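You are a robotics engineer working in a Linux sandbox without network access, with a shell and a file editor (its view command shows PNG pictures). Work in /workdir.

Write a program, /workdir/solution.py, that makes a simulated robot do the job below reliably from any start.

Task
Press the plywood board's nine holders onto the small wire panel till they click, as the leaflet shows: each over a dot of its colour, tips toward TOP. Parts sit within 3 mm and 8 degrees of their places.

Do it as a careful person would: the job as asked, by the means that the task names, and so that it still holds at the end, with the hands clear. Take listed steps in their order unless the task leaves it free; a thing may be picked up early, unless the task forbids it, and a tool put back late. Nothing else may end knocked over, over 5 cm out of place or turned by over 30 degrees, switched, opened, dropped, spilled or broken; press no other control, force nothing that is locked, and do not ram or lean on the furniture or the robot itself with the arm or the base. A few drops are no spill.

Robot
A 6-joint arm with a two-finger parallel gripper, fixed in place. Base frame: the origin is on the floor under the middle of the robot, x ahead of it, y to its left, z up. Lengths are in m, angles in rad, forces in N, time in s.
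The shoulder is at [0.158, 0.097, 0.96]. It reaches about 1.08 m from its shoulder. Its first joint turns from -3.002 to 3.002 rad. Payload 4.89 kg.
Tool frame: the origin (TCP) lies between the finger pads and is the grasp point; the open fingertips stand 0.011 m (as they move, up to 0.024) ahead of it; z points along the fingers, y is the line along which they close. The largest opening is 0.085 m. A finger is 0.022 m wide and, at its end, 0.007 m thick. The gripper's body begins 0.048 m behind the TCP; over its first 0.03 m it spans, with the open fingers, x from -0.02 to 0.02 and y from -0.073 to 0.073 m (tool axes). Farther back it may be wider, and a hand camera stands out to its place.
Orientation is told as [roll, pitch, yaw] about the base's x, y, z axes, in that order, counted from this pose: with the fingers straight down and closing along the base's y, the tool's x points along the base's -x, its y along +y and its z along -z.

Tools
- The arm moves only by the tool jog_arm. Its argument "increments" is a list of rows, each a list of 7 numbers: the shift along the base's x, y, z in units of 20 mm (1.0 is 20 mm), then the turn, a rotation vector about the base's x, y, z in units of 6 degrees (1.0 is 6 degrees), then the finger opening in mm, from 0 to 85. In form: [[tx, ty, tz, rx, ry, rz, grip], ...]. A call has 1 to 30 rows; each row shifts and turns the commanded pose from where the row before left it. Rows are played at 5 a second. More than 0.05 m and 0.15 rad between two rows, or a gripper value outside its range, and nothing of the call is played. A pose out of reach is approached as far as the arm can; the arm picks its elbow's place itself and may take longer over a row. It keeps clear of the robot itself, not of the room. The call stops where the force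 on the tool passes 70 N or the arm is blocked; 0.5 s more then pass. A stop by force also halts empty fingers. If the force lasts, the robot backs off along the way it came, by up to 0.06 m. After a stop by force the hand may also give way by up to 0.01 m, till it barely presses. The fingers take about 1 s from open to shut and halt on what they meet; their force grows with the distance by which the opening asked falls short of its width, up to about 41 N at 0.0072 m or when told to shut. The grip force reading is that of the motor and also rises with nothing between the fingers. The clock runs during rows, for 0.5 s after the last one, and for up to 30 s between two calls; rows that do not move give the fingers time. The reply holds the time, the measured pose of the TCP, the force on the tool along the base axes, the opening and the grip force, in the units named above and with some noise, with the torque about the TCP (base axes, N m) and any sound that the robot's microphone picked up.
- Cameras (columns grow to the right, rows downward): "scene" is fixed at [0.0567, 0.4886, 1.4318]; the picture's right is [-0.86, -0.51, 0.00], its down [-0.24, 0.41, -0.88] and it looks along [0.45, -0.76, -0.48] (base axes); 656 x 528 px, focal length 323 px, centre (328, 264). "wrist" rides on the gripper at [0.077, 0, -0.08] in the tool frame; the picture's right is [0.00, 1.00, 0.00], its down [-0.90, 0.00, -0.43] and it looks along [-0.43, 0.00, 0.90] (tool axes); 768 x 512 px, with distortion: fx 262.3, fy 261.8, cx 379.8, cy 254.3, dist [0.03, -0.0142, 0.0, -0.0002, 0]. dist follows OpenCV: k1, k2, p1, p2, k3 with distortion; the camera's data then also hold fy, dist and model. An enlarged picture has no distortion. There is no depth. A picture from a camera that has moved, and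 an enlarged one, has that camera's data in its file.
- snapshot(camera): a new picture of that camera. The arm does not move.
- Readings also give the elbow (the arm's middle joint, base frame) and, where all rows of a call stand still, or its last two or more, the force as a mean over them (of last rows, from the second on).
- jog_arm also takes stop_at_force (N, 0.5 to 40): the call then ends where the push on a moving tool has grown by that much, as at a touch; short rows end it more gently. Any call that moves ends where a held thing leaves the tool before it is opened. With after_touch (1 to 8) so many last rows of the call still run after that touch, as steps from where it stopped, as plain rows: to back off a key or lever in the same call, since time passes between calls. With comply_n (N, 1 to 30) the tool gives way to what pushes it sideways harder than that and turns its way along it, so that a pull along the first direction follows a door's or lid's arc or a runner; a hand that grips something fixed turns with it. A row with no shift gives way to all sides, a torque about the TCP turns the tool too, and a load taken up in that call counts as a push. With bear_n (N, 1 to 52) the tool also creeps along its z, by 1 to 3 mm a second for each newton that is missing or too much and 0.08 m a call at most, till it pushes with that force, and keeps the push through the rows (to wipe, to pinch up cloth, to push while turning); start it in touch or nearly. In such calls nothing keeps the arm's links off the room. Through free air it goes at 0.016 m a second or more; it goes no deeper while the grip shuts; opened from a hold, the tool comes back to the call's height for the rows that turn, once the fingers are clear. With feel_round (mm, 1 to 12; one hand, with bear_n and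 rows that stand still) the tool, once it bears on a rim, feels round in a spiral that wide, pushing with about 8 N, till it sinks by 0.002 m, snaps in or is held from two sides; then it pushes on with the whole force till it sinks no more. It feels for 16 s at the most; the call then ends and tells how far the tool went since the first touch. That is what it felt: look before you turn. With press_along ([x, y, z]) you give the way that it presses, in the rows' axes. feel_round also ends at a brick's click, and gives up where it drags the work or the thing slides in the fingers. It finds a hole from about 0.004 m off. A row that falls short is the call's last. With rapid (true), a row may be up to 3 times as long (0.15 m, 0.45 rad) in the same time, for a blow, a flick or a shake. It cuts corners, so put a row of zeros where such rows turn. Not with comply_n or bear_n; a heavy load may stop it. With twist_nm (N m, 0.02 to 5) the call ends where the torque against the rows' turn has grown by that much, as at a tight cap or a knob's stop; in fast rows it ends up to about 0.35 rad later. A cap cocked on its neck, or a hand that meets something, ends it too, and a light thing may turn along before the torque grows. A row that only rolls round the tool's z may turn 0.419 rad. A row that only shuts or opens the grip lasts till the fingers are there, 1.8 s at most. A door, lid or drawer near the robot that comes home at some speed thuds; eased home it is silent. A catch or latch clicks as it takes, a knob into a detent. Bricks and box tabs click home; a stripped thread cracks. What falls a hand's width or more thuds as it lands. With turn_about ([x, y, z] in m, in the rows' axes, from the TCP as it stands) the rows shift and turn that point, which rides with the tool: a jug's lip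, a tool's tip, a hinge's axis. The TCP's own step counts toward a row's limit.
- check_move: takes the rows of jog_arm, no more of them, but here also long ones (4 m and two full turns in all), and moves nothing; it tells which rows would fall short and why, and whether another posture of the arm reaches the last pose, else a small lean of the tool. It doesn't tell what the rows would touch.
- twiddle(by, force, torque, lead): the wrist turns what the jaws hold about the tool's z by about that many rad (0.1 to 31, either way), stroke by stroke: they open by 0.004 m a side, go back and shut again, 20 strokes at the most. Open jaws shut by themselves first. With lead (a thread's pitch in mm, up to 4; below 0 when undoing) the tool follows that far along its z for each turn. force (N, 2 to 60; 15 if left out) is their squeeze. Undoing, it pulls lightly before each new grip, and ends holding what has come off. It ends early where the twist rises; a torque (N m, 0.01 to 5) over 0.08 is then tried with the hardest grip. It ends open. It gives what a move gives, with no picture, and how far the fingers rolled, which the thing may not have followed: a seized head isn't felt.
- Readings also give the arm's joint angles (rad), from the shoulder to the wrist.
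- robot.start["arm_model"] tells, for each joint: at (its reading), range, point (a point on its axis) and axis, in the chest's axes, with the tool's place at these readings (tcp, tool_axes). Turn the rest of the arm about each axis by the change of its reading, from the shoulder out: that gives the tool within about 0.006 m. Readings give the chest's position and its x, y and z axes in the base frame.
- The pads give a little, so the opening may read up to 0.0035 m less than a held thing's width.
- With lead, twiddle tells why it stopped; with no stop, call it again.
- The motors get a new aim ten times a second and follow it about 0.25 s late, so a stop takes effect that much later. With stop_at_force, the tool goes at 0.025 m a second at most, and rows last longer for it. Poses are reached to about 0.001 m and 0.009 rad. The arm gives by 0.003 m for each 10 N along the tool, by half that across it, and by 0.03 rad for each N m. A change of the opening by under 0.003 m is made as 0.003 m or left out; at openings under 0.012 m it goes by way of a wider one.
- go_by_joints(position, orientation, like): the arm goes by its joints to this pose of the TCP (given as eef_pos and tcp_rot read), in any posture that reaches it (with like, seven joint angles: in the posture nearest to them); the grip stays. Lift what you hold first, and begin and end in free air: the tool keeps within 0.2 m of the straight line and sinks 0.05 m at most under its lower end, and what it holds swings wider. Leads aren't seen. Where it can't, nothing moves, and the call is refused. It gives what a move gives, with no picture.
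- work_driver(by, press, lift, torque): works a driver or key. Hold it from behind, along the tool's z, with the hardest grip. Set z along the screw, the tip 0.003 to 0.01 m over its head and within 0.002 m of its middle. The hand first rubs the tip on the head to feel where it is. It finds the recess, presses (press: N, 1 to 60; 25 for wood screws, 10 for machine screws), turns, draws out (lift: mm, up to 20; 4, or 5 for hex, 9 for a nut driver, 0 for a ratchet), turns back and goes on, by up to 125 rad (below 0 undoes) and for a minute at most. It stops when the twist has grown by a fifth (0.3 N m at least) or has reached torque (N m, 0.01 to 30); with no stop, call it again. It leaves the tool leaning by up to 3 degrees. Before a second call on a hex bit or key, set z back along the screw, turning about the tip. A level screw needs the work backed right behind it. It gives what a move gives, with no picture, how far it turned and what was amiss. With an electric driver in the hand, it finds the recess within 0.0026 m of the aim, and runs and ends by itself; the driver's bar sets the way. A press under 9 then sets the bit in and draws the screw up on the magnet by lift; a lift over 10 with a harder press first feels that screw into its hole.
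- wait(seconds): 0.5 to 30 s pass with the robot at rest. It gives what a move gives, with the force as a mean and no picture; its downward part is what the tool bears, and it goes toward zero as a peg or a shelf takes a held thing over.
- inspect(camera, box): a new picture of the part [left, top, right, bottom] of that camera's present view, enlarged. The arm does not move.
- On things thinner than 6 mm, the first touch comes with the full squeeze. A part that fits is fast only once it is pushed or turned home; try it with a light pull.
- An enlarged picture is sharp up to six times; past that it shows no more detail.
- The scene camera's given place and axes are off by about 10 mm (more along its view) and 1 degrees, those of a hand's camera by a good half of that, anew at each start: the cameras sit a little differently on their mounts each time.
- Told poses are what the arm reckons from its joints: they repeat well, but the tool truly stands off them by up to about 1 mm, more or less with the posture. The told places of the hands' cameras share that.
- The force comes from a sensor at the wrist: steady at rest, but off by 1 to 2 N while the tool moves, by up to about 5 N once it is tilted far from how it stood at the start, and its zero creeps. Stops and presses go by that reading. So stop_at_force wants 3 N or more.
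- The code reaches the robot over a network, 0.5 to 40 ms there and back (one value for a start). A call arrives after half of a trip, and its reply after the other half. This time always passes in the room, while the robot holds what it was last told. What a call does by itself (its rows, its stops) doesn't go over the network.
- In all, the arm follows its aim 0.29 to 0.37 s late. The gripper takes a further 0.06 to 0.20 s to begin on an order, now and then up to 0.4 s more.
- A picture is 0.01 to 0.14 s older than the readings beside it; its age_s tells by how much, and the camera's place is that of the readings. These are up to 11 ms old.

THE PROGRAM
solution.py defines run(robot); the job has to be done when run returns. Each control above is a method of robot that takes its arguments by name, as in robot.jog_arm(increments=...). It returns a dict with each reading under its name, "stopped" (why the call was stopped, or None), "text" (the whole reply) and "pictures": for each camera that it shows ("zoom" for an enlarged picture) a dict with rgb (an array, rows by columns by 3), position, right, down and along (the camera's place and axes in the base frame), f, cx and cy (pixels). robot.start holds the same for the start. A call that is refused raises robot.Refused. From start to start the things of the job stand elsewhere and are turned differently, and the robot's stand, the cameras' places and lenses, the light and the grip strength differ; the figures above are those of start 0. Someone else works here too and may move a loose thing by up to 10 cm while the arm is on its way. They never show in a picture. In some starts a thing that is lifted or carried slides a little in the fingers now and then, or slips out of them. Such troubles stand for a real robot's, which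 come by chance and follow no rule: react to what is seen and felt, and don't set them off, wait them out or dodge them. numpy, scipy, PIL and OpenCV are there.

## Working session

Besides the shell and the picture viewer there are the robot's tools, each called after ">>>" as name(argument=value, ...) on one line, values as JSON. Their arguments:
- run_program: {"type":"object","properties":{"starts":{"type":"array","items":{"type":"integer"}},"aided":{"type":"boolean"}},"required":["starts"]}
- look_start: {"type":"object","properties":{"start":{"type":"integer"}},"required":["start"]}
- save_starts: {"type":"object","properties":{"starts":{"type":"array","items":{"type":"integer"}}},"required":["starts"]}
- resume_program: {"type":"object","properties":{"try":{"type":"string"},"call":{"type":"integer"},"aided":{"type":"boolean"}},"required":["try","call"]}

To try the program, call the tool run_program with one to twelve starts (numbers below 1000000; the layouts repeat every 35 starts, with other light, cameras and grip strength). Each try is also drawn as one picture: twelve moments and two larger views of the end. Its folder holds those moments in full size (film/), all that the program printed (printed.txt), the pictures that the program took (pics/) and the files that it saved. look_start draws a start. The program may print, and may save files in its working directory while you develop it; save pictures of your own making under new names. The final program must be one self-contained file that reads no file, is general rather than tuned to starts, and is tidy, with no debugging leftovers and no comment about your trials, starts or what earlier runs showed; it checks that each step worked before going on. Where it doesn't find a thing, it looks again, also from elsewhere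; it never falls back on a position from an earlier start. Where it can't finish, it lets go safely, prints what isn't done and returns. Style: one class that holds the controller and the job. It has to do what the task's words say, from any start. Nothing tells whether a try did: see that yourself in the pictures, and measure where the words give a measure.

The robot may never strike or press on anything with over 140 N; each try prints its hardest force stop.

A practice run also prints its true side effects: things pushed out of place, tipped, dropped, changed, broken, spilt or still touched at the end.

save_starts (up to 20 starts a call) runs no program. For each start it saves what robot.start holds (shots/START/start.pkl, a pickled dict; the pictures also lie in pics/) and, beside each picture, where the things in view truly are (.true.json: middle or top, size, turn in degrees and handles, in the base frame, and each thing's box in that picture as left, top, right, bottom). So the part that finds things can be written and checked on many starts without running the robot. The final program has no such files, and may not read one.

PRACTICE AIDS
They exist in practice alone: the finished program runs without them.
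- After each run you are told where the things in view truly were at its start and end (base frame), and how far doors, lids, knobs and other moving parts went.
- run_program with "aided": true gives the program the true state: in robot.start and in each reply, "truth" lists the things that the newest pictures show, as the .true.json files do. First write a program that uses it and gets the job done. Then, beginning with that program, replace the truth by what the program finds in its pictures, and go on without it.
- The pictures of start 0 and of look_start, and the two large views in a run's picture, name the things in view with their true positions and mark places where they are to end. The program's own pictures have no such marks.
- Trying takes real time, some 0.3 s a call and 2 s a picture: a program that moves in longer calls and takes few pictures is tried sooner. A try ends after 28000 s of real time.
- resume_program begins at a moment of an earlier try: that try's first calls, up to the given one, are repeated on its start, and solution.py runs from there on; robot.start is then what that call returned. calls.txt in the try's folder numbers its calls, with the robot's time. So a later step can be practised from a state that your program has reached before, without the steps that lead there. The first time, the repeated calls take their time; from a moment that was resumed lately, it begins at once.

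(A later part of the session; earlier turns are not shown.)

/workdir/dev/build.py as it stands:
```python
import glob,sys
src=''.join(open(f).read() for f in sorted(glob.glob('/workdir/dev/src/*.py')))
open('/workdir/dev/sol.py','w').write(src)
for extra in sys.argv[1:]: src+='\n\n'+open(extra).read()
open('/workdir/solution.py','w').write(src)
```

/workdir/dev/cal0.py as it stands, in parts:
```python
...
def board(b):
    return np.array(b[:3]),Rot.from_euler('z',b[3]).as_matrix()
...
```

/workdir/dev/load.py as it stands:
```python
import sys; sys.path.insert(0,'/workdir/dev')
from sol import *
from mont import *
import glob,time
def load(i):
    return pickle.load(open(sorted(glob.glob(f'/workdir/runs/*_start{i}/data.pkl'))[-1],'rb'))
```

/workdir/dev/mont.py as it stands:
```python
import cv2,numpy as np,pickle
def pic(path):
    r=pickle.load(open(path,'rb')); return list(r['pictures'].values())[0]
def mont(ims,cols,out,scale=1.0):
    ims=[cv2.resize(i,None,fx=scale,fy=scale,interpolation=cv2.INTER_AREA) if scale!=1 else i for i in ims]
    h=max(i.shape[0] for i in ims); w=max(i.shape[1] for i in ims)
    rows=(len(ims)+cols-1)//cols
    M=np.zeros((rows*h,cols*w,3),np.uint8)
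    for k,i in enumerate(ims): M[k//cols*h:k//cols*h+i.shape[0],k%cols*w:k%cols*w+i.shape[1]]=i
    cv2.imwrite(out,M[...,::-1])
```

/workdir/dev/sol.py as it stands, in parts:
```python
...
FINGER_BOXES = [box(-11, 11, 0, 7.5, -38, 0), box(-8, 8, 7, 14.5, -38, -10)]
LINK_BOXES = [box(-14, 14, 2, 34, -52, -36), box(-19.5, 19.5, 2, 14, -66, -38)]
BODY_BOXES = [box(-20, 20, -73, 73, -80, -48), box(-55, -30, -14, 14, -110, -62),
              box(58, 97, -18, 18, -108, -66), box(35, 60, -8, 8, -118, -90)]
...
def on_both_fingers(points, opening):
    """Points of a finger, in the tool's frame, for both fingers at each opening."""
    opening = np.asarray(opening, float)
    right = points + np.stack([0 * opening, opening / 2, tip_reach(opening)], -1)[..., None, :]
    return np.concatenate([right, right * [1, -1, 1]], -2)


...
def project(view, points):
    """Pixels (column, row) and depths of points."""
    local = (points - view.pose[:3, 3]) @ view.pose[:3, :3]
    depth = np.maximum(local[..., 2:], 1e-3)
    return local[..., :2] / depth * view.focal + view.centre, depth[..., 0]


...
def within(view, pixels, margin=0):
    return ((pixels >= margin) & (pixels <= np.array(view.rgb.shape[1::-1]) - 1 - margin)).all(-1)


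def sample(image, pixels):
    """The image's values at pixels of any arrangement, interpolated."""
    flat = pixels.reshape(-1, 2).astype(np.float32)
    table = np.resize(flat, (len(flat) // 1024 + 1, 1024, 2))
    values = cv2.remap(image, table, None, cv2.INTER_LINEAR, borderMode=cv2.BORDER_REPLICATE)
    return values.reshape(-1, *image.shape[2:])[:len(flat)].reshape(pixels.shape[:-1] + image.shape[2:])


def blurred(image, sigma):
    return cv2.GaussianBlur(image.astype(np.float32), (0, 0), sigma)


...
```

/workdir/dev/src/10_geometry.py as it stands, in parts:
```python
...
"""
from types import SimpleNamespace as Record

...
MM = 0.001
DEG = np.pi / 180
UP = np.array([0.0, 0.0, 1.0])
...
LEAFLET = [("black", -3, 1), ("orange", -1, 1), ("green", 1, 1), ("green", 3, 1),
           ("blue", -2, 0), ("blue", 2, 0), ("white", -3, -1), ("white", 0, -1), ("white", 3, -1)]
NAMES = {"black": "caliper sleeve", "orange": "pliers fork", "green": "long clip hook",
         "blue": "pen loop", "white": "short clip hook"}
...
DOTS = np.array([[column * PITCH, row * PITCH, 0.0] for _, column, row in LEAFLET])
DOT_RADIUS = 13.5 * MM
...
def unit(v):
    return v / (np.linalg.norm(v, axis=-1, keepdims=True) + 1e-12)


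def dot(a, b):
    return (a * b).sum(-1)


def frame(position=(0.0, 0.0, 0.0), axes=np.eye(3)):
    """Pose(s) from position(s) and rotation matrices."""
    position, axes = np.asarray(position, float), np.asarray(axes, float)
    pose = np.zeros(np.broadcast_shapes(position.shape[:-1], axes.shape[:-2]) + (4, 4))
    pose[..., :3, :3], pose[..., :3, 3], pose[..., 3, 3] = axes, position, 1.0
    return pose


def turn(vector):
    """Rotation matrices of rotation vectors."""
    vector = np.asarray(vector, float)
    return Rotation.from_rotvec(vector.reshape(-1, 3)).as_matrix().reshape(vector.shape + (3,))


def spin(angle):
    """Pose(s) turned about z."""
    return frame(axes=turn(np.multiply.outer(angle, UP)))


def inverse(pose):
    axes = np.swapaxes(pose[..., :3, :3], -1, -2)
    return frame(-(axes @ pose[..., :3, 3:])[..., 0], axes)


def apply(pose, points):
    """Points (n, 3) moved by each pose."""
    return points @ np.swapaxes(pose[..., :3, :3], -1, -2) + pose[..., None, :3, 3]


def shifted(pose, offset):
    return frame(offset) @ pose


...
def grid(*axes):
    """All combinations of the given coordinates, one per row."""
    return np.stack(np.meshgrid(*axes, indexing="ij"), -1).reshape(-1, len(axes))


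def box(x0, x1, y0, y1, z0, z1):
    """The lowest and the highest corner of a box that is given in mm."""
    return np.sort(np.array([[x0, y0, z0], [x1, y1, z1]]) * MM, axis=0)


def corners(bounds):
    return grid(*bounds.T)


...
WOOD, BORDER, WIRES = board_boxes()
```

```bash
cd /workdir && cat > dev/src/20_shapes.py <<'E'


# ---------------------------------------------------------------- the holders' shapes

def holder_pieces(colour):
    """The convex pieces of a holder, each as its corner points."""
    leg = np.vstack([corners(box(1.85, 9, 1.85, 9, 2, 10)), corners(box(2.85, 8, 2.85, 8, 0, 0))[::2]])
    pieces = [leg * [a, b, 1] for a in (-1, 1) for b in (-1, 1)]
    boxes = [box(-9, 9, -9, 9, 10, 15)]
    if colour == "black":
        boxes += [box(9.5 * a, 12 * a, -9, 9, 15, 22) for a in (-1, 1)] + [box(-12, 12, -9, 9, 22, 25)]
    elif colour == "orange":
        boxes += [box(-14, 14, -5.5, 3, 15, 18.4)]
        for a in (-1, 1):
            boxes += [box(8 * a, 14 * a, -5.5, -1, 18.4, 45), box(8 * a, 14 * a, -1, 9, 41.3, 45)]
    elif colour == "blue":
        for k in range(16):
            radius, y, angle = grid([6.55, 9.7], [-7, 7], np.array([k - 0.5, k + 0.5]) * np.pi / 8).T
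            pieces.append(np.stack([radius * np.cos(angle), y, 23.5 + radius * np.sin(angle)], -1) * MM)
    else:
        top = 57 if colour == "green" else 33
        boxes += [box(-4.35, 4.35, -6, -1, 15, top), box(-4.35, 4.35, -1, 8.8, top - 4, top)]
    return pieces + [corners(b) for b in boxes]


def face_planes(piece):
    """The planes of a convex piece's faces, repeated to make ten."""
    planes = ConvexHull(piece).equations
    distinct = np.unique(np.round(planes * [1, 1, 1, 100], 4) + 0.0, axis=0, return_index=True)[1]
    return np.resize(planes[distinct], (10, 4))


def inside(planes, points):
    """Which points lie in any of the convex pieces with these planes."""
    return np.any([(points @ faces[:, :3].T + faces[:, 3] < 1e-6).all(-1) for faces in planes], axis=0)


def blocked(planes, points, eye):
    """Which points are hidden from the eye by the convex pieces with these planes."""
    normals, offsets = planes[..., :3].reshape(-1, 3).T, planes[..., 3].ravel()
    size = (len(points), *planes.shape[:2])
    rate = ((eye - points) @ normals).reshape(size)
    reach = -(points @ normals + offsets + 0.04 * MM).reshape(size) / np.where(rate == 0, 1e-12, rate)
    enter, leave = np.where(rate < 0, reach, 0).max(2), np.where(rate >= 0, reach, 1).min(2)
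    return (enter < leave).any(1)


def creases(pieces, planes):
    """Points along the edges at which the surface bends sharply, and the edges' directions."""
    points, directions = [], []
    for piece, faces in zip(pieces, planes):
        touching = abs(piece @ faces[:, :3].T + faces[:, 3]) < 1e-7
        for a, b in combinations(range(len(piece)), 2):
            if len(np.unique(faces[touching[a] & touching[b]], axis=0)) > 1:
                count = max(1, round(np.linalg.norm(piece[b] - piece[a]) / (1.3 * MM)))
                points += list(piece[a] + np.outer((np.arange(count) + 0.5) / count, piece[b] - piece[a]))
                directions += [unit(piece[b] - piece[a])] * count
    points, directions = np.array(points), np.array(directions)
    across = unit(np.cross(directions, [0.3, 0.5, 0.8]))
    solid = np.mean([inside(planes, points + 0.1 * MM * (np.cos(a) * across + np.sin(a) * np.cross(directions, across)))
                     for a in np.arange(36) * 10 * DEG], axis=0)
    sharp = (abs(solid - 0.5) > 0.1) & (solid < 0.9)
    return points[sharp], directions[sharp]


def spread_out(points, count):
    """Some of the points, as far from each other as can be."""
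    chosen, distance = [], np.linalg.norm(points - points.mean(0), axis=1)
    for _ in range(count):
        chosen.append(points[distance.argmax()])
        distance = np.minimum(distance, np.linalg.norm(points - chosen[-1], axis=1))
    return np.array(chosen)


@cache
def holder_shape(colour):
    """All that is needed to see a holder and to keep clear of it."""
    pieces = holder_pieces(colour)
    planes = np.array([face_planes(piece) for piece in pieces])
    edges, directions = creases(pieces, planes)
    vertices = np.vstack(pieces)
    ticks = [np.arange(-15, 15, 0.5), np.arange(-10, 10, 0.5), np.arange(-1, 58, 0.5)]
    cells = (grid(*ticks) + 0.25) * MM
    solid = inside(planes, cells).reshape([len(t) for t in ticks])
    return Record(pieces=pieces, planes=planes, edges=edges, directions=directions,
                  probes=spread_out(edges, 48), corners=vertices[ConvexHull(vertices).vertices],
                  surface=cells[(solid & ~ndimage.binary_erosion(solid)).ravel()],
                  weight_centre=cells[solid.ravel()].mean(0), middle=UP * vertices[:, 2].max() / 2,
                  height=vertices[:, 2].max(), symmetric=colour in ("black", "blue"))
E
sed -i 's/^from types import SimpleNamespace as Record/from functools import cache\nfrom itertools import combinations\nfrom types import SimpleNamespace as Record/' dev/src/10_geometry.py
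cat > dev/src/50_seeing.py <<'E'


# ---------------------------------------------------------------- finding the holders

def sections(boxes):
    """The corners of boxes, cut into lengths of at most 50 mm."""
    pieces = []
    for low, high in boxes:
        counts = np.ceil((high - low) / (50 * MM))
        pieces += [corners(low + np.array([k, k + 1]) * (high - low) / counts) for k in grid(*map(np.arange, counts))]
    return np.array(pieces)


RIM_PIECES, BORDER_PIECES, WIRE_PIECES = sections(WOOD[1:]), sections(BORDER), sections(WIRES)
PLYWOOD_PIECES, SHEET_PIECES = sections(WOOD[:1]), sections([box(-149, 149, -76, 76, 0, 1)])
DOT_PIECES = DOTS[:, None] + DOT_RADIUS * turn(np.outer(np.arange(16) * np.pi / 8, UP))[:, 0]
FIXTURE_PLANES = np.array([face_planes(corners(b)) for b in WOOD + BORDER])


def paint(view, pose, pieces, grow=0):
    """The pixels that convex pieces cover, and those up to `grow` pixels away."""
    mask = np.zeros(view.rgb.shape[:2], np.uint8)
    for piece in pieces:
        pixels, depth = project(view, apply(pose, piece))
        if depth.min() > 5 * MM:
            cv2.fillConvexPoly(mask, cv2.convexHull(np.int32(pixels * 16)), 1, shift=4)
    return cv2.dilate(mask, np.ones((2 * round(grow) + 1,) * 2, np.uint8)) > 0


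def tints(rgb):
    """For each pixel its lightness, its red over green and its green over blue, as logarithms."""
    red, green, blue = np.moveaxis(np.log(blurred(rgb, 0.8) + 12), -1, 0)
    return np.stack([(red + green + blue) / 3, red - green, green - blue], -1)


def wood_tint(views, board):
    """The tint of the plywood beside the panel."""
    places = apply(board, grid(np.r_[-0.29:-0.16:0.008, 0.165:0.29:0.008], np.r_[-0.085:0.09:0.008], [0.0]))
    seen = [(view, project(view, places)[0]) for view in views]
    return np.median(np.vstack([sample(tints(view.rgb), pixels[within(view, pixels)]) for view, pixels in seen]), axis=0)


def sort_pixels(view, board, wood):
    """Give the view masks of the wood, of each holder's colour and of the things whose places are known."""
    light, red, yellow = np.moveaxis(tints(view.rgb) - wood, -1, 0)
    fingers = [on_both_fingers(corners(b), view.gap).reshape(2, 8, 3) for b in FINGER_BOXES + LINK_BOXES]
    view.hand = paint(view, view.tool, [*np.vstack(fingers), *sections(BODY_BOXES[:1])], view.focal / 130)
    woody = (abs(red) < 0.2) & (yellow > -0.13) & (yellow < 0.45) & ~view.hand
    light -= np.median(light[woody]) if woody.mean() > 0.03 else 0.0
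    grey = (red < 0.03) & (red > -0.3) & (yellow < -0.15) & (red + yellow > -0.75)
    view.light = light
    view.colours = {"orange": (red > 0.25) & (yellow > 0.3), "green": (red < -0.4) & (yellow > 0.05),
                    "blue": (red < -0.35) & (yellow < -0.45), "white": grey & (light > -0.8),
                    "black": (light < -1.0) & (red < 0.0) & (red > -0.3) & (yellow < -0.05) & (red + yellow > -0.75)}
    view.wood = woody & (light > -0.95)
    view.scale = view.focal / (view.pose[2, 3] - board[2, 3]) * MM
    view.rim, view.plywood = paint(view, board, RIM_PIECES), paint(view, board, PLYWOOD_PIECES)
    view.border, view.sheet = paint(view, board, BORDER_PIECES, view.scale), paint(view, board, SHEET_PIECES)
    view.wires = paint(view, board, WIRE_PIECES, 0.6 * view.scale)
    view.dots = {colour: paint(view, board, DOT_PIECES[[step[0] == colour for step in LEAFLET]], view.scale)
                 for colour in NAMES}
    view.tone = blurred(np.sqrt(view.rgb + 8.0), 1.0)


def evidence(view, colour, known, off_board=False):
    """For each pixel: 1 if it shows a loose holder of this colour, -1 if there is none, else 0."""
    shown = view.colours[colour] & ~view.dots[colour]
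    empty = view.wood & ~(view.plywood if off_board else view.rim) & ~view.rim
    if colour in ("white", "black"):
        shown &= ~view.border
    if colour == "white":
        shown &= ~view.sheet & ~view.wires
    else:
        empty |= view.sheet & view.colours["white"] & ~view.border
    unclear = view.hand.copy()
    for holder in known:
        unclear |= paint(view, holder.pose, holder.shape.pieces, 0.3 * view.scale)
    return np.where(unclear, 0, np.where(shown, 1, -1 * empty)).astype(np.float32)


def likely_places(views, maps, board, area):
    """Places in an area of the board's frame where the views agree on a patch of a holder's size."""
    cell = 2.5 * MM
    xs, ys = (np.arange(low, high, cell) for low, high in area.T)
    points = apply(board, grid(xs, ys, np.arange(-3, 28, 6) * MM))
    votes = []
    for view, marks in zip(views, maps):
        pixels = project(view, points)[0]
        votes.append(sample(marks, pixels) * within(view, pixels))
    yes, no = np.maximum(votes, 0).sum(0), np.maximum(np.negative(votes), 0).sum(0)
    solid = ((yes > 1.5) & (no < 0.25 * yes)).reshape(len(xs), len(ys), -1)
    depth = np.minimum(solid.sum(2), 3) / 3
    patch = ndimage.uniform_filter(depth, 6) - ndimage.uniform_filter(depth, 22)
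    peaks = np.argwhere((patch == ndimage.maximum_filter(patch, 9)) & (patch > 0.15))
    places = []
    for i, j in sorted(peaks, key=lambda peak: -patch[tuple(peak)]):
        near = solid[max(i - 2, 0):i + 3, max(j - 2, 0):j + 3].sum((0, 1)) + 1e-3
        place = np.array([xs[i], ys[j], np.average(np.arange(-3, 28, 6) * MM, weights=near)])
        if all(np.linalg.norm(place - other) > 12 * MM for other in places):
            places.append(place)
    return apply(board, np.reshape(places, (-1, 3)))


def leverage(view, points, pixels, normals, centre):
    """How far points move along normals in the picture when a body shifts and turns about its centre."""
    outward = dot(normals, pixels - view.centre)[..., None] / view.focal
    pull = np.concatenate([normals, -outward], -1) @ view.pose[:3, :3].T
    return np.concatenate([pull, np.cross(points - centre, pull)], -1)


def nudged(pose, centre, step):
    """The pose(s) shifted by step[:3] and turned by step[3:6] about the centre."""
    return frame(centre + step[..., :3], turn(step[..., 3:6])) @ frame(-centre) @ pose


def trial_poses(shape, place):
    """Poses all round a place: lying on any side, propped up, upright and upside down."""
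    lying = Rotation.from_euler("zyz", grid(np.arange(0, 360, 45), [70, 90, 110], np.arange(0, 360, 40)), True)
    standing = Rotation.from_euler("zyz", grid([0], [0, 180], np.arange(0, 360, 30)), True)
    axes = np.concatenate([lying.as_matrix(), standing.as_matrix()])
    return np.concatenate([frame(place - axes @ anchor, axes) for anchor in (shape.weight_centre, 8 * MM * UP)])


def squeeze_in(shape, poses, views, maps, keep):
    """Move the poses till the holder lies within its colour in all views; return those that fit best."""
    fields = []
    for marks in maps:
        barred, unshown = (cv2.distanceTransform(np.uint8(mask), cv2.DIST_L2, 5) for mask in (marks < 0, marks <= 0))
        distance = blurred(0.7 * np.minimum(barred, 200) + 0.3 * np.minimum(unshown, 200), 1.0)
        fields.append(np.dstack([distance, *np.gradient(distance)[::-1]]))
    for round_ in range(15):
        points, centre = apply(poses, shape.probes), apply(poses, shape.middle[None])
        curvature, slope, cost = np.diag([1, 1, 1, 2e-4, 2e-4, 2e-4]) * 0.5, 0.0, 0.0
        for view, field in zip(views, fields):
            pixels, depth = project(view, points)
            values = sample(field, pixels) * within(view, pixels)[..., None]
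            miss = values[..., 0] * depth / view.focal
            rows = leverage(view, points, pixels, values[..., 1:], centre)
            weighted = np.swapaxes(rows / (1 + (miss[..., None] / (4 * MM)) ** 2), 1, 2)
            curvature, slope = curvature + weighted @ rows, slope + weighted @ miss[..., None]
            cost += np.minimum(miss, 3 * MM).mean(1)
        poses = nudged(poses, centre[:, 0], -1.3 * np.linalg.solve(curvature, slope)[..., 0])
        poses = poses[np.argsort(cost)[:max(keep, int(len(poses) * (1 if round_ < 3 else 0.8)))]]
    return poses


def distinct(shape, poses, count):
    """The first few poses that differ from each other."""
    chosen = []
    for pose in poses:
        twins = apply(pose @ spin(np.array([0, np.pi * shape.symmetric])), shape.probes)
        if all(abs(twins - apply(other, shape.probes)).max((1, 2)).min() > 4 * MM for other in chosen):
            chosen.append(pose)
    return chosen[:count]


def edge_search(view, points, directions, reach, offset):
    """Look across predicted edges: their pixels and normals, the way to the best edge near, and strengths."""
    pixels, depth = project(view, points)
    along = unit(project(view, points + 0.1 * MM * directions)[0] - pixels)
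    normals = along[:, ::-1] * [1, -1]
    pixel_size = depth.mean() / view.focal
    count = int(2 * reach / pixel_size) + 2
    steps = np.arange(-count, count + 1) / 2
    line = (pixels + offset / pixel_size)[:, None] + normals[:, None] * steps[:, None]
    profile = sum(sample(view.tone, line + k * along[:, None]) for k in (-1.5, 0, 1.5)) / 3
    strength = 2 * np.linalg.norm(np.gradient(profile, axis=1), axis=2)
    peak = (strength[:, 1:-1] >= strength[:, :-2]) & (strength[:, 1:-1] >= strength[:, 2:])
    merit = strength[:, 1:-1] * peak * np.exp(-(steps[1:-1] * pixel_size / reach) ** 2)
    best = merit.argmax(1)
    return pixels, normals, steps[1:-1][best] * pixel_size, merit[np.arange(len(best)), best]


def visible_edges(shape, pose, view, board, others):
    """Points on the holder's edges that the view can show, and the edges' directions."""
    eye = view.pose[:3, 3]
    own_eye = apply(inverse(pose), eye[None])[0]
    seen = ~blocked(shape.planes, shape.edges, own_eye) & (abs(shape.directions @ unit(own_eye)) < 0.95)
    points, directions = apply(pose, shape.edges[seen]), shape.directions[seen] @ pose[:3, :3].T
    pixels = project(view, points)[0]
    seen = within(view, pixels, 4) & (sample(np.uint8(view.hand), pixels) == 0)
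    for planes, place in [(FIXTURE_PLANES, shifted(board, -MM * UP))] + [(o.shape.planes, o.pose) for o in others]:
        seen &= ~blocked(planes, apply(inverse(place), points), apply(inverse(place), eye[None])[0])
    return points[seen], directions[seen]


def snap_to_edges(shape, pose, views, board, others, reaches, stiffness=None):
    """Refine a pose on the edges in the views; also return the share of its edges that they show."""
    size = 6 + 2 * len(views)
    offsets, support = np.zeros((len(views), 2)), 0.0
    prior = np.diag(np.r_[0.05, 0.05, 0.05, 1e-5, 1e-5, 1e-5, np.full(size - 6, 3.0)])
    if stiffness is not None:
        prior[:6, :6] += stiffness
    for reach in reaches:
        centre, rows, misses, strengths = apply(pose, shape.middle[None])[0], [], [], []
        for k, view in enumerate(views):
            points, directions = visible_edges(shape, pose, view, board, others)
            if len(points) > 10:
                pixels, normals, miss, strength = edge_search(view, points, directions, reach, offsets[k])
                row = np.zeros((len(points), size))
                row[:, :6], row[:, 6 + 2 * k:8 + 2 * k] = leverage(view, points, pixels, normals, centre), normals
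                rows.append(row), misses.append(miss), strengths.append(np.minimum(strength / 0.5, 1))
        if not rows:
            return pose, 0.0
        rows, misses, strengths, step = np.vstack(rows), np.hstack(misses), np.hstack(strengths), np.zeros(size)
        for _ in range(4):
            weighted = rows.T * strengths / (1 + ((misses - rows @ step) / (reach / 3)) ** 2)
            step = np.linalg.solve(weighted @ rows + prior, weighted @ misses - prior @ np.r_[np.zeros(6), offsets.ravel()])
        pose, offsets = nudged(pose, centre, step), offsets + step[6:].reshape(-1, 2)
        support = np.mean(strengths * np.exp(-((misses - rows @ step) / (0.6 * MM)) ** 2))
    return pose, support


def overlap(shape, pose, views, maps):
    """How well the holder's outline matches its colour's patches: 1 if perfectly."""
    gain = area = 0.0
    for view, marks in zip(views, maps):
        covered = paint(view, pose, shape.pieces)
        width = 2 * round(1.2 * view.scale) + 1
        around = (cv2.dilate(np.uint8(covered), np.ones((2 * width + 1,) * 2, np.uint8)) > 0) & ~covered
        gain += (marks[covered].sum() - np.maximum(marks[around], 0).sum()) / view.scale ** 2
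        area += (0.3 * covered.sum() + 0.7 * abs(marks[covered]).sum()) / view.scale ** 2
    return gain / (area + 1e-6)


def cropped(view, place, radius):
    """The part of a view around a place."""
    pixel, depth = project(view, place)
    low, high = (np.maximum(pixel + sign * radius * view.focal / depth, 0).astype(int) for sign in (-1, 1))
    window = np.s_[low[1]:high[1], low[0]:high[0]]

    def cut(value):
        if isinstance(value, dict):
            return {key: cut(item) for key, item in value.items()}
        return value[window] if np.shape(value)[:2] == view.rgb.shape[:2] else value

    return Record(**{**cut(vars(view)), "centre": view.centre - low})


def on_plywood(board, place):
    return bool((abs(apply(inverse(board), place[None])[0, :2] - [0.0, 0.004]) < [0.294, 0.094]).all())


def fit_holder(colour, place, views, board, known):
    """The holder of this colour that best explains the views around a place."""
    shape = holder_shape(colour)
    views = [cropped(view, place, shape.height + 12 * MM) for view in views if within(view, project(view, place)[0], 8)]
    others = [h for h in known if np.linalg.norm(h.pose[:3, 3] - place) < 0.11]
    maps = [evidence(view, colour, others, not on_plywood(board, place)) for view in views]
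    best = np.argsort([-(marks > 0).sum() / view.scale for view, marks in zip(views, maps)])[:4]
    views, maps = [views[k] for k in best], [maps[k] for k in best]
    if len(views) < 2:
        return None
    poses = distinct(shape, squeeze_in(shape, trial_poses(shape, place), views, maps, 60), 16)
    poses.sort(key=lambda pose: -overlap(shape, pose, views, maps))
    fits = []
    for pose in poses[:6]:
        pose, support = snap_to_edges(shape, pose, views, board, others, np.array([2.5, 1.8, 1.2, 0.9]) * MM)
        fits.append(Record(colour=colour, shape=shape, pose=pose, support=support, overlap=overlap(shape, pose, views, maps)))
    for fit in fits:
        fit.score = fit.support + fit.overlap
    fits.sort(key=lambda fit: -fit.score)
    fits[0].rivals = fits[1:]
    return fits[0]
E
python3 dev/build.py && cat >> dev/load.py <<'E'
COL={v:k for k,v in NAMES.items()}
np.set_printoptions(precision=2,suppress=True,linewidth=200)
def overlay(v,hs,board,size=240,others=()):
    im=v.rgb.copy()
    for h in hs:
        for u in project(v,visible_edges(h.shape,h.pose,v,board,others)[0])[0]: cv2.circle(im,tuple((u*16).astype(int)),12,(255,0,255) if h.colour!='orange' else (0,255,255),-1,shift=4)
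    if size is None: return im
    c=project(v,apply(hs[0].pose,hs[0].shape.middle[None])[0])[0]
    return cv2.getRectSubPix(im,(size,size),tuple(map(float,c)))
E
cat > dev/t_fit.py <<'E'
exec(open('/workdir/dev/load.py').read())
ims=[];R=[]
for i in map(int,sys.argv[1:]):
    D=load(i); B=D['board']; wood=wood_tint(D['survey'],B)
    for t,V in D['close']:
        for v in V: sort_pixels(v,B,wood)
        c=COL[t['name']]; p=np.array(t['centre']); t0=time.time()
        P=likely_places(V,[evidence(v,c,[]) for v in V],B,apply(inverse(B),p[None])[0,:2]+np.array([[-1,-1],[1,1]])*0.05)
        if not len(P): print(i,c,'no place'); continue
        q=P[np.linalg.norm(P-p,axis=1).argmin()]
        h=fit_holder(c,q,V,B,[])
        riv=[r for r in h.rivals if len(distinct(h.shape,[h.pose,r.pose],2))==2]
        print(i,c,len(P),'err',((apply(h.pose,h.shape.middle[None])[0]-p)/MM).round(1),'tilt %d/%d'%(np.degrees(np.arccos(h.pose[2,2])),t['tilt']),'sup %.2f ov %.2f'%(h.support,h.overlap),'rival %.2f'%(riv[0].score-h.score if riv else -9),'%.1fs'%(time.time()-t0))
        ims.append(overlay(V[1],[h],B)); R.append((i,h.colour,h.pose))
mont(ims,9,'v/a.png',0.85)
pickle.dump(R,open('/tmp/fits%s.pkl'%sys.argv[1],'wb'))
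E
export OMP_NUM_THREADS=1; python3 dev/t_fit.py 0 1 2 3
```

```text
0 green 2 err [-0.2  0.4  0.1] tilt 79/80 sup 0.86 ov 0.94 rival -0.30 0.4s
0 white 1 err [-0.4  0.   0.1] tilt 89/90 sup 0.88 ov 0.93 rival -0.49 0.4s
0 blue 1 err [-0.4 -0.1 -0.9] tilt 90/90 sup 0.92 ov 0.92 rival -9.00 0.5s
0 white 4 err [-0.4  1.   0.3] tilt 89/90 sup 0.88 ov 0.88 rival -0.45 0.3s
0 orange 2 err [ 0.2  1.2 -0.5] tilt 90/90 sup 0.82 ov 0.90 rival -0.52 0.6s
0 white 1 err [-0.6  0.9  0.1] tilt 89/90 sup 0.85 ov 0.91 rival -0.42 0.3s
0 blue 1 err [-0.3  0.3 -0.2] tilt 90/90 sup 0.85 ov 0.88 rival -0.35 0.4s
0 green 2 err [-1.   0.9 -0.5] tilt 96/96 sup 0.89 ov 0.92 rival -0.73 0.2s
0 black 1 err [-0.   0.9 -0.5] tilt 89/90 sup 0.78 ov 0.66 rival -0.20 0.4s
1 white 1 err [ 0.2 -1.  -0.4] tilt 89/90 sup 0.89 ov 0.91 rival -0.46 0.3s
1 green 2 err [ 0.8 -0.7 -0.8] tilt 96/96 sup 0.87 ov 0.89 rival -0.59 0.2s
1 blue 1 err [ 0.5 -0.7 -0.2] tilt 90/90 sup 0.91 ov 0.94 rival -0.31 0.3s
1 orange 3 err [ 0.7 -0.8 -0.2] tilt 96/96 sup 0.85 ov 0.86 rival -0.34 0.4s
1 white 1 err [-0.1 -0.7 -0.2] tilt 89/90 sup 0.88 ov 0.85 rival -0.36 0.2s
1 green 2 err [ 0.3  0.1 -0.5] tilt 96/96 sup 0.93 ov 0.93 rival -0.70 0.4s
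1 black 1 err [ 0.1  0.  -0.2] tilt 90/90 sup 0.84 ov 0.61 rival -0.15 0.2s
1 white 1 err [ 0.6 -0.5  0.5] tilt 71/71 sup 0.93 ov 0.93 rival -0.38 0.1s
1 blue 1 err [ 0.7 -0.1  0.1] tilt 90/90 sup 0.92 ov 0.92 rival -0.27 0.2s
2 white 2 err [-0.1 -1.7 -0.4] tilt 90/90 sup 0.88 ov 0.77 rival -0.34 0.2s
2 green 2 err [-0.4 -0.7 -0.9] tilt 96/96 sup 0.88 ov 0.88 rival -0.48 0.2s
2 white 1 err [-1.3 -0.5 -0.6] tilt 89/90 sup 0.86 ov 0.88 rival -0.40 0.3s
2 blue 1 err [-0.8 -0.4 -0.6] tilt 90/90 sup 0.90 ov 0.94 rival -9.00 0.1s
2 orange 2 err [-1.  -0.  -0.4] tilt 88/88 sup 0.85 ov 0.87 rival -0.57 0.4s
2 white 1 err [-0.6 -0.4 -0.3] tilt 89/90 sup 0.90 ov 0.87 rival -0.44 0.2s
2 green 2 err [-1.1 -0.8 -0.8] tilt 96/96 sup 0.90 ov 0.86 rival -0.51 0.2s
2 black 1 err [ 0.2 -1.3 -0.4] tilt 89/90 sup 0.84 ov 0.61 rival -0.18 0.3s
2 blue 1 err [-0.9 -0.6 -0.6] tilt 90/90 sup 0.90 ov 0.91 rival -0.28 0.3s
3 white 3 err [ 0.2 -0.3 -0.3] tilt 89/90 sup 0.93 ov 0.90 rival -0.35 0.2s
3 blue 1 err [ 0.8  0.1 -1. ] tilt 90/90 sup 0.92 ov 0.95 rival -0.28 0.2s
3 orange 1 err [ 0.5  0.3 -0.3] tilt 0/0 sup 0.81 ov 0.92 rival -0.61 0.2s
3 green 2 err [ 0.9  0.5 -0.7] tilt 96/96 sup 0.91 ov 0.93 rival -0.62 0.3s
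3 white 1 err [ 0.3 -0.1 -0.3] tilt 90/90 sup 0.85 ov 0.93 rival -0.52 0.3s
3 green 2 err [-0.4  0.4 -1. ] tilt 95/96 sup 0.89 ov 0.90 rival -0.62 0.4s
3 blue 1 err [ 0.   0.5 -0.4] tilt 65/66 sup 0.91 ov 0.95 rival -0.35 0.2s
3 black 1 err [ 0.4  0.6 -1. ] tilt 90/90 sup 0.85 ov 0.65 rival -0.07 0.2s
3 white 2 err [-0.6  0.3 -0.6] tilt 89/90 sup 0.89 ov 0.92 rival -0.36 0.2s
```

View /workdir/v/a.png

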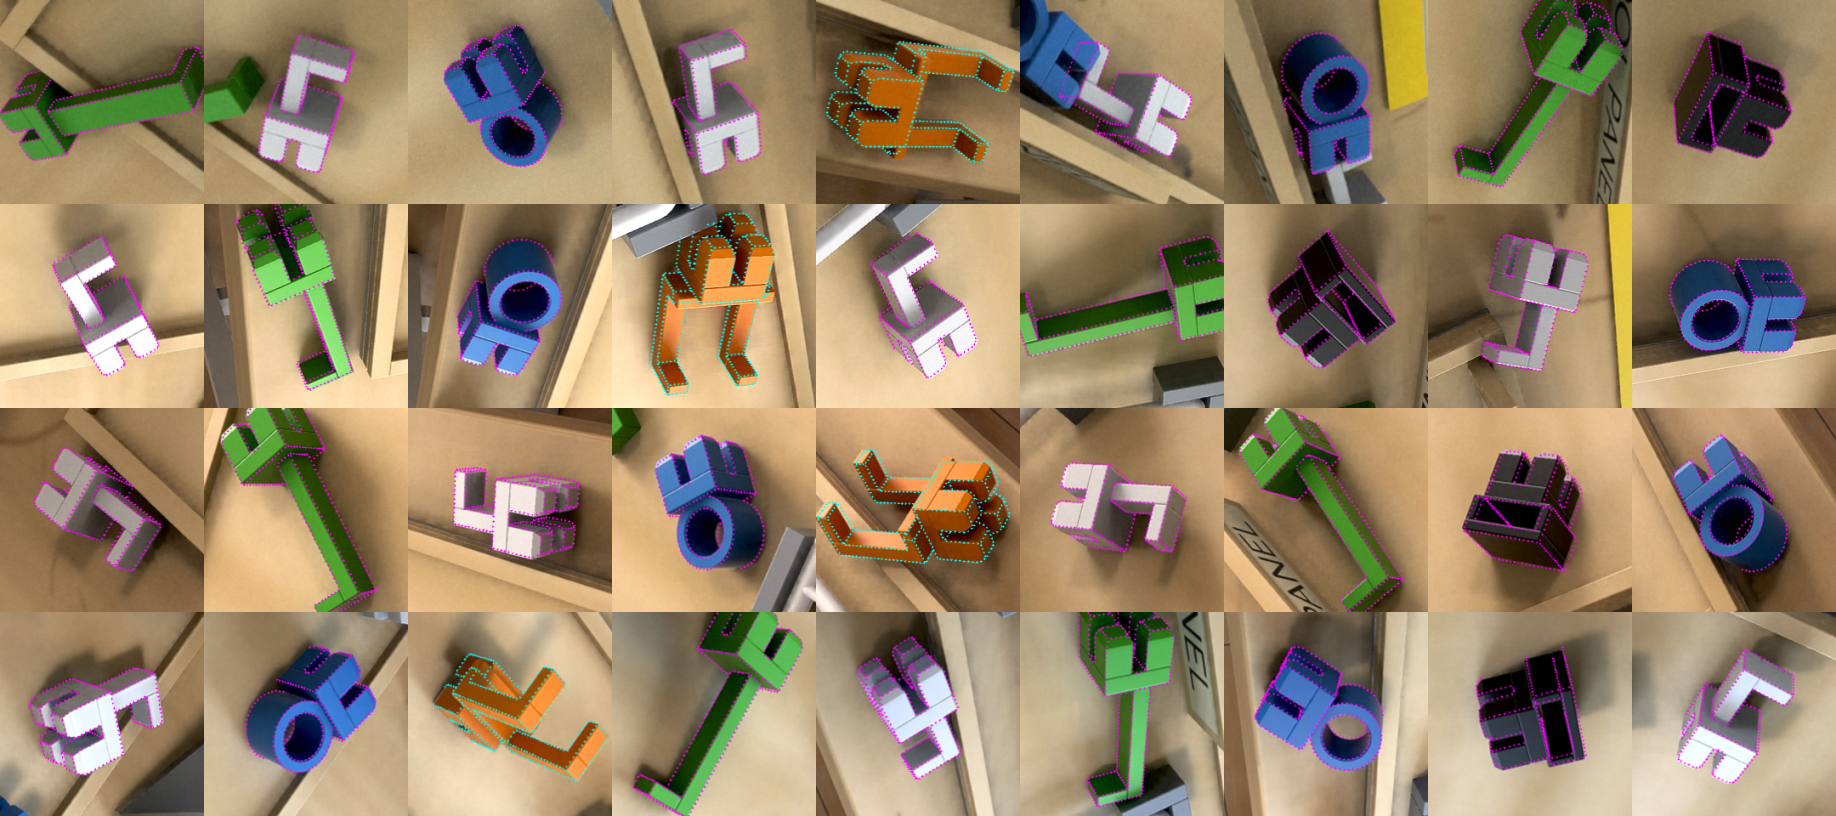

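```bash
cd /workdir
cp v/a.png v/a0.png; sed -i "s#'v/a.png'#'v/b.png'#" dev/t_fit.py; OMP_NUM_THREADS=1 python3 dev/t_fit.py 6 7 8 9
```

```text
6 orange 1 err [ 0.2  0.2 -1. ] tilt 96/96 sup 0.84 ov 0.91 rival -0.44 0.5s
6 white 1 err [-0.1  0.4 -0.5] tilt 89/90 sup 0.87 ov 0.94 rival -0.42 0.3s
6 blue 1 err [-0.1  0.5 -0.6] tilt 90/90 sup 0.90 ov 0.93 rival -9.00 0.5s
6 green 1 err [ 0.1  0.2 -1.2] tilt 95/96 sup 0.89 ov 0.91 rival -0.62 0.4s
6 blue 1 err [-0.6 -0.3 -0.4] tilt 90/90 sup 0.88 ov 0.90 rival -0.30 0.2s
6 black 1 err [ 0.1 -0.2 -0.9] tilt 90/90 sup 0.81 ov 0.54 rival -0.11 0.4s
6 white 1 err [-0.6 -0.6 -0.2] tilt 89/90 sup 0.88 ov 0.88 rival -0.43 0.2s
6 green 2 err [ 1.8 -0.6  0.8] tilt 73/77 sup 0.48 ov 0.72 rival -0.25 0.4s
7 green 2 err [-0.3 -0.2 -0.2] tilt 90/91 sup 0.91 ov 0.93 rival -0.48 0.3s
7 orange 2 err [ 0.4 -0.2 -0.8] tilt 68/68 sup 0.80 ov 0.92 rival -0.45 0.4s
7 blue 1 err [ 0.1  0.6 -0.2] tilt 60/60 sup 0.90 ov 0.94 rival -0.27 0.2s
7 white 1 err [ 0.1  0.  -0.2] tilt 90/90 sup 0.93 ov 0.92 rival -0.42 0.1s
7 white 2 err [-0.4  0.7 -0.3] tilt 68/68 sup 0.89 ov 0.96 rival -0.27 0.2s
7 blue 1 err [ 0.1  0.5 -0.5] tilt 89/90 sup 0.94 ov 0.95 rival -0.32 0.2s
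7 white 1 err [-0.5  0.7 -0.1] tilt 90/90 sup 0.90 ov 0.91 rival -0.42 0.1s
7 black 1 err [-0.4  0.1 -0.7] tilt 89/90 sup 0.81 ov 0.56 rival -0.21 0.2s
7 green 2 err [-0.5  0.1 -0.8] tilt 96/96 sup 0.89 ov 0.87 rival -0.66 0.3s
8 green 2 err [ 0.9 -0.2 -0.6] tilt 90/91 sup 0.88 ov 0.92 rival -0.39 0.3s
8 blue 1 err [ 0.4 -0.  -0.6] tilt 90/90 sup 0.90 ov 0.91 rival -9.00 0.1s
8 white 1 err [-0.1  0.6 -0.6] tilt 89/90 sup 0.88 ov 0.86 rival -0.35 0.1s
8 orange 3 err [ 0.5  1.1 -0.5] tilt 95/96 sup 0.80 ov 0.83 rival -0.28 0.4s
8 white 2 err [-0.1  0.2 -0.2] tilt 89/90 sup 0.88 ov 0.81 rival -0.56 0.3s
8 white 2 err [-0.1  0.4 -0. ] tilt 90/90 sup 0.90 ov 0.86 rival -0.46 0.3s
8 green 2 err [-0.5  1.2 -1.2] tilt 95/96 sup 0.87 ov 0.92 rival -0.59 0.2s
8 blue 1 err [ 0.1  0.9 -0.8] tilt 90/90 sup 0.89 ov 0.93 rival -9.00 0.1s
8 black 1 err [-1.2  0.2 -3.8] tilt 2/90 sup 0.49 ov 0.79 rival -0.08 0.2s
9 green 2 err [-0.4 -0.2 -1. ] tilt 90/91 sup 0.90 ov 0.91 rival -0.57 0.2s
9 white 1 err [60.9 30.5 -0.5] tilt 90/90 sup 0.92 ov 0.88 rival -0.54 0.2s
9 white 2 err [-0.2 -0.6 -0.4] tilt 90/90 sup 0.92 ov 0.90 rival -0.44 0.2s
9 blue 1 err [-0.   0.2 -0.4] tilt 90/90 sup 0.88 ov 0.93 rival -0.28 0.2s
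9 orange 1 err [-0.   0.1 -1.4] tilt 89/89 sup 0.84 ov 0.90 rival -0.52 0.4s
9 white 1 err [ 0.5 -0.8 -0.9] tilt 89/90 sup 0.88 ov 0.91 rival -0.42 0.2s
9 green 2 err [ 0.2 -0.3 -1.2] tilt 96/96 sup 0.87 ov 0.93 rival -0.60 0.2s
9 black 1 err [-0.1 -0.4 -0.3] tilt 92/90 sup 0.63 ov 0.65 rival -0.05 0.2s
9 blue 1 err [ 0.6 -0.1 -1.4] tilt 87/88 sup 0.93 ov 0.97 rival -0.42 0.2s
```

```bash
cd /workdir && cat > /tmp/t.py <<'E'
exec(open('/workdir/dev/load.py').read())
R=pickle.load(open('/tmp/fits0.pkl','rb'))+pickle.load(open('/tmp/fits6.pkl','rb'))
ims=[];F=[];k=0;S={}
for i in (0,1,2,3,6,7,8,9):
    D=load(i); B=D['board']; wood=wood_tint(D['survey'],B)
    for t,V in D['close']:
        _,c,pose=R[k]; k+=1; h=Record(colour=c,shape=holder_shape(c),pose=pose)
        for v in V:
            sort_pixels(v,B,wood)
            T=tints(v.rgb)-wood; T[...,0]=v.light
            m=paint(v,pose,h.shape.pieces)
            if (i,c) not in((8,'black'),): S.setdefault(c,[]).append(T[ndimage.binary_erosion(m,iterations=3)][::10])
            ring=paint(v,pose,h.shape.pieces,25)&~paint(v,pose,h.shape.pieces,4)&~v.sheet&~v.border&~ndimage.binary_dilation(v.colours['green']|v.colours['blue']|v.colours['orange']|v.colours['white'],iterations=3)
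            S.setdefault('bg',[]).append(T[ring][::20])
            if (c=='black' and i in (6,8,9)) or (i==6 and c=='green' and t['tilt']==77):
                cc=tuple(map(float,project(v,np.array(t['centre']))[0]))
                e=evidence(v,c,[]); ims+=[overlay(v,[h],B),cv2.getRectSubPix(np.uint8(np.dstack([e*127+128]*3)),(240,240),cc)]
            if c=='orange' and i in (1,3,7,9): F.append(cv2.resize(overlay(v,[h],B,size=260),None,fx=1.5,fy=1.5,interpolation=cv2.INTER_CUBIC))
mont(ims,6,'v/a.png'); mont(F,4,'v/b.png')
import itertools
P=[]
for a,b in ((2,0),(2,1)):
    im=np.zeros((500,700,3),np.uint8)
    for c,col in (('bg',(150,100,40)),('white',(255,255,255)),('black',(255,0,255)),('orange',(255,60,0)),('green',(0,255,0)),('blue',(0,120,255))):
        X=np.vstack(S[c]); X=X[np.random.permutation(len(X))[:12000]]
        im[np.clip((250-X[:,b]*(100 if b==0 else 200)-(100 if b==0 else 0)).astype(int),0,499),np.clip((300+X[:,a]*200).astype(int),0,699)]=col
    im[:,300]=90; im[150 if b==0 else 250]=90; P.append(im)
mont(P,2,'v/c.png')
for c in S: print(c,np.percentile(np.vstack(S[c]),[1,5,50,95,99],axis=0).T.tolist().__repr__()[:0],np.percentile(np.vstack(S[c]),[1,5,50,95,99],axis=0).T.ravel())
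E
python3 /tmp/t.py
```

```text
green  [-2.16 -1.78 -0.62 -0.26  0.01 -1.51 -1.05 -0.81 -0.41 -0.13  0.17  0.42  0.81  1.49  1.64]
bg  [-1.5  -0.82 -0.12  0.24  0.46 -0.08 -0.04  0.01  0.08  0.14 -0.1  -0.06  0.02  0.12  0.31]
white  [-1.11 -0.66  0.28  0.66  0.82 -0.2  -0.18 -0.14 -0.06 -0.   -0.34 -0.32 -0.28 -0.18 -0.06]
blue  [-2.3  -1.97 -0.43  0.02  0.22 -1.62 -1.26 -0.8  -0.16 -0.03 -1.57 -1.2  -0.74 -0.54 -0.25]
orange  [-1.71 -1.37 -0.69 -0.07  0.26  0.21  0.34  0.48  0.74  1.11 -0.07  0.36  1.23  1.87  2.05]
black  [-2.71 -2.63 -1.37 -0.81 -0.44 -0.24 -0.21 -0.12  0.2   0.39 -0.44 -0.36 -0.28  0.31  0.59]
```

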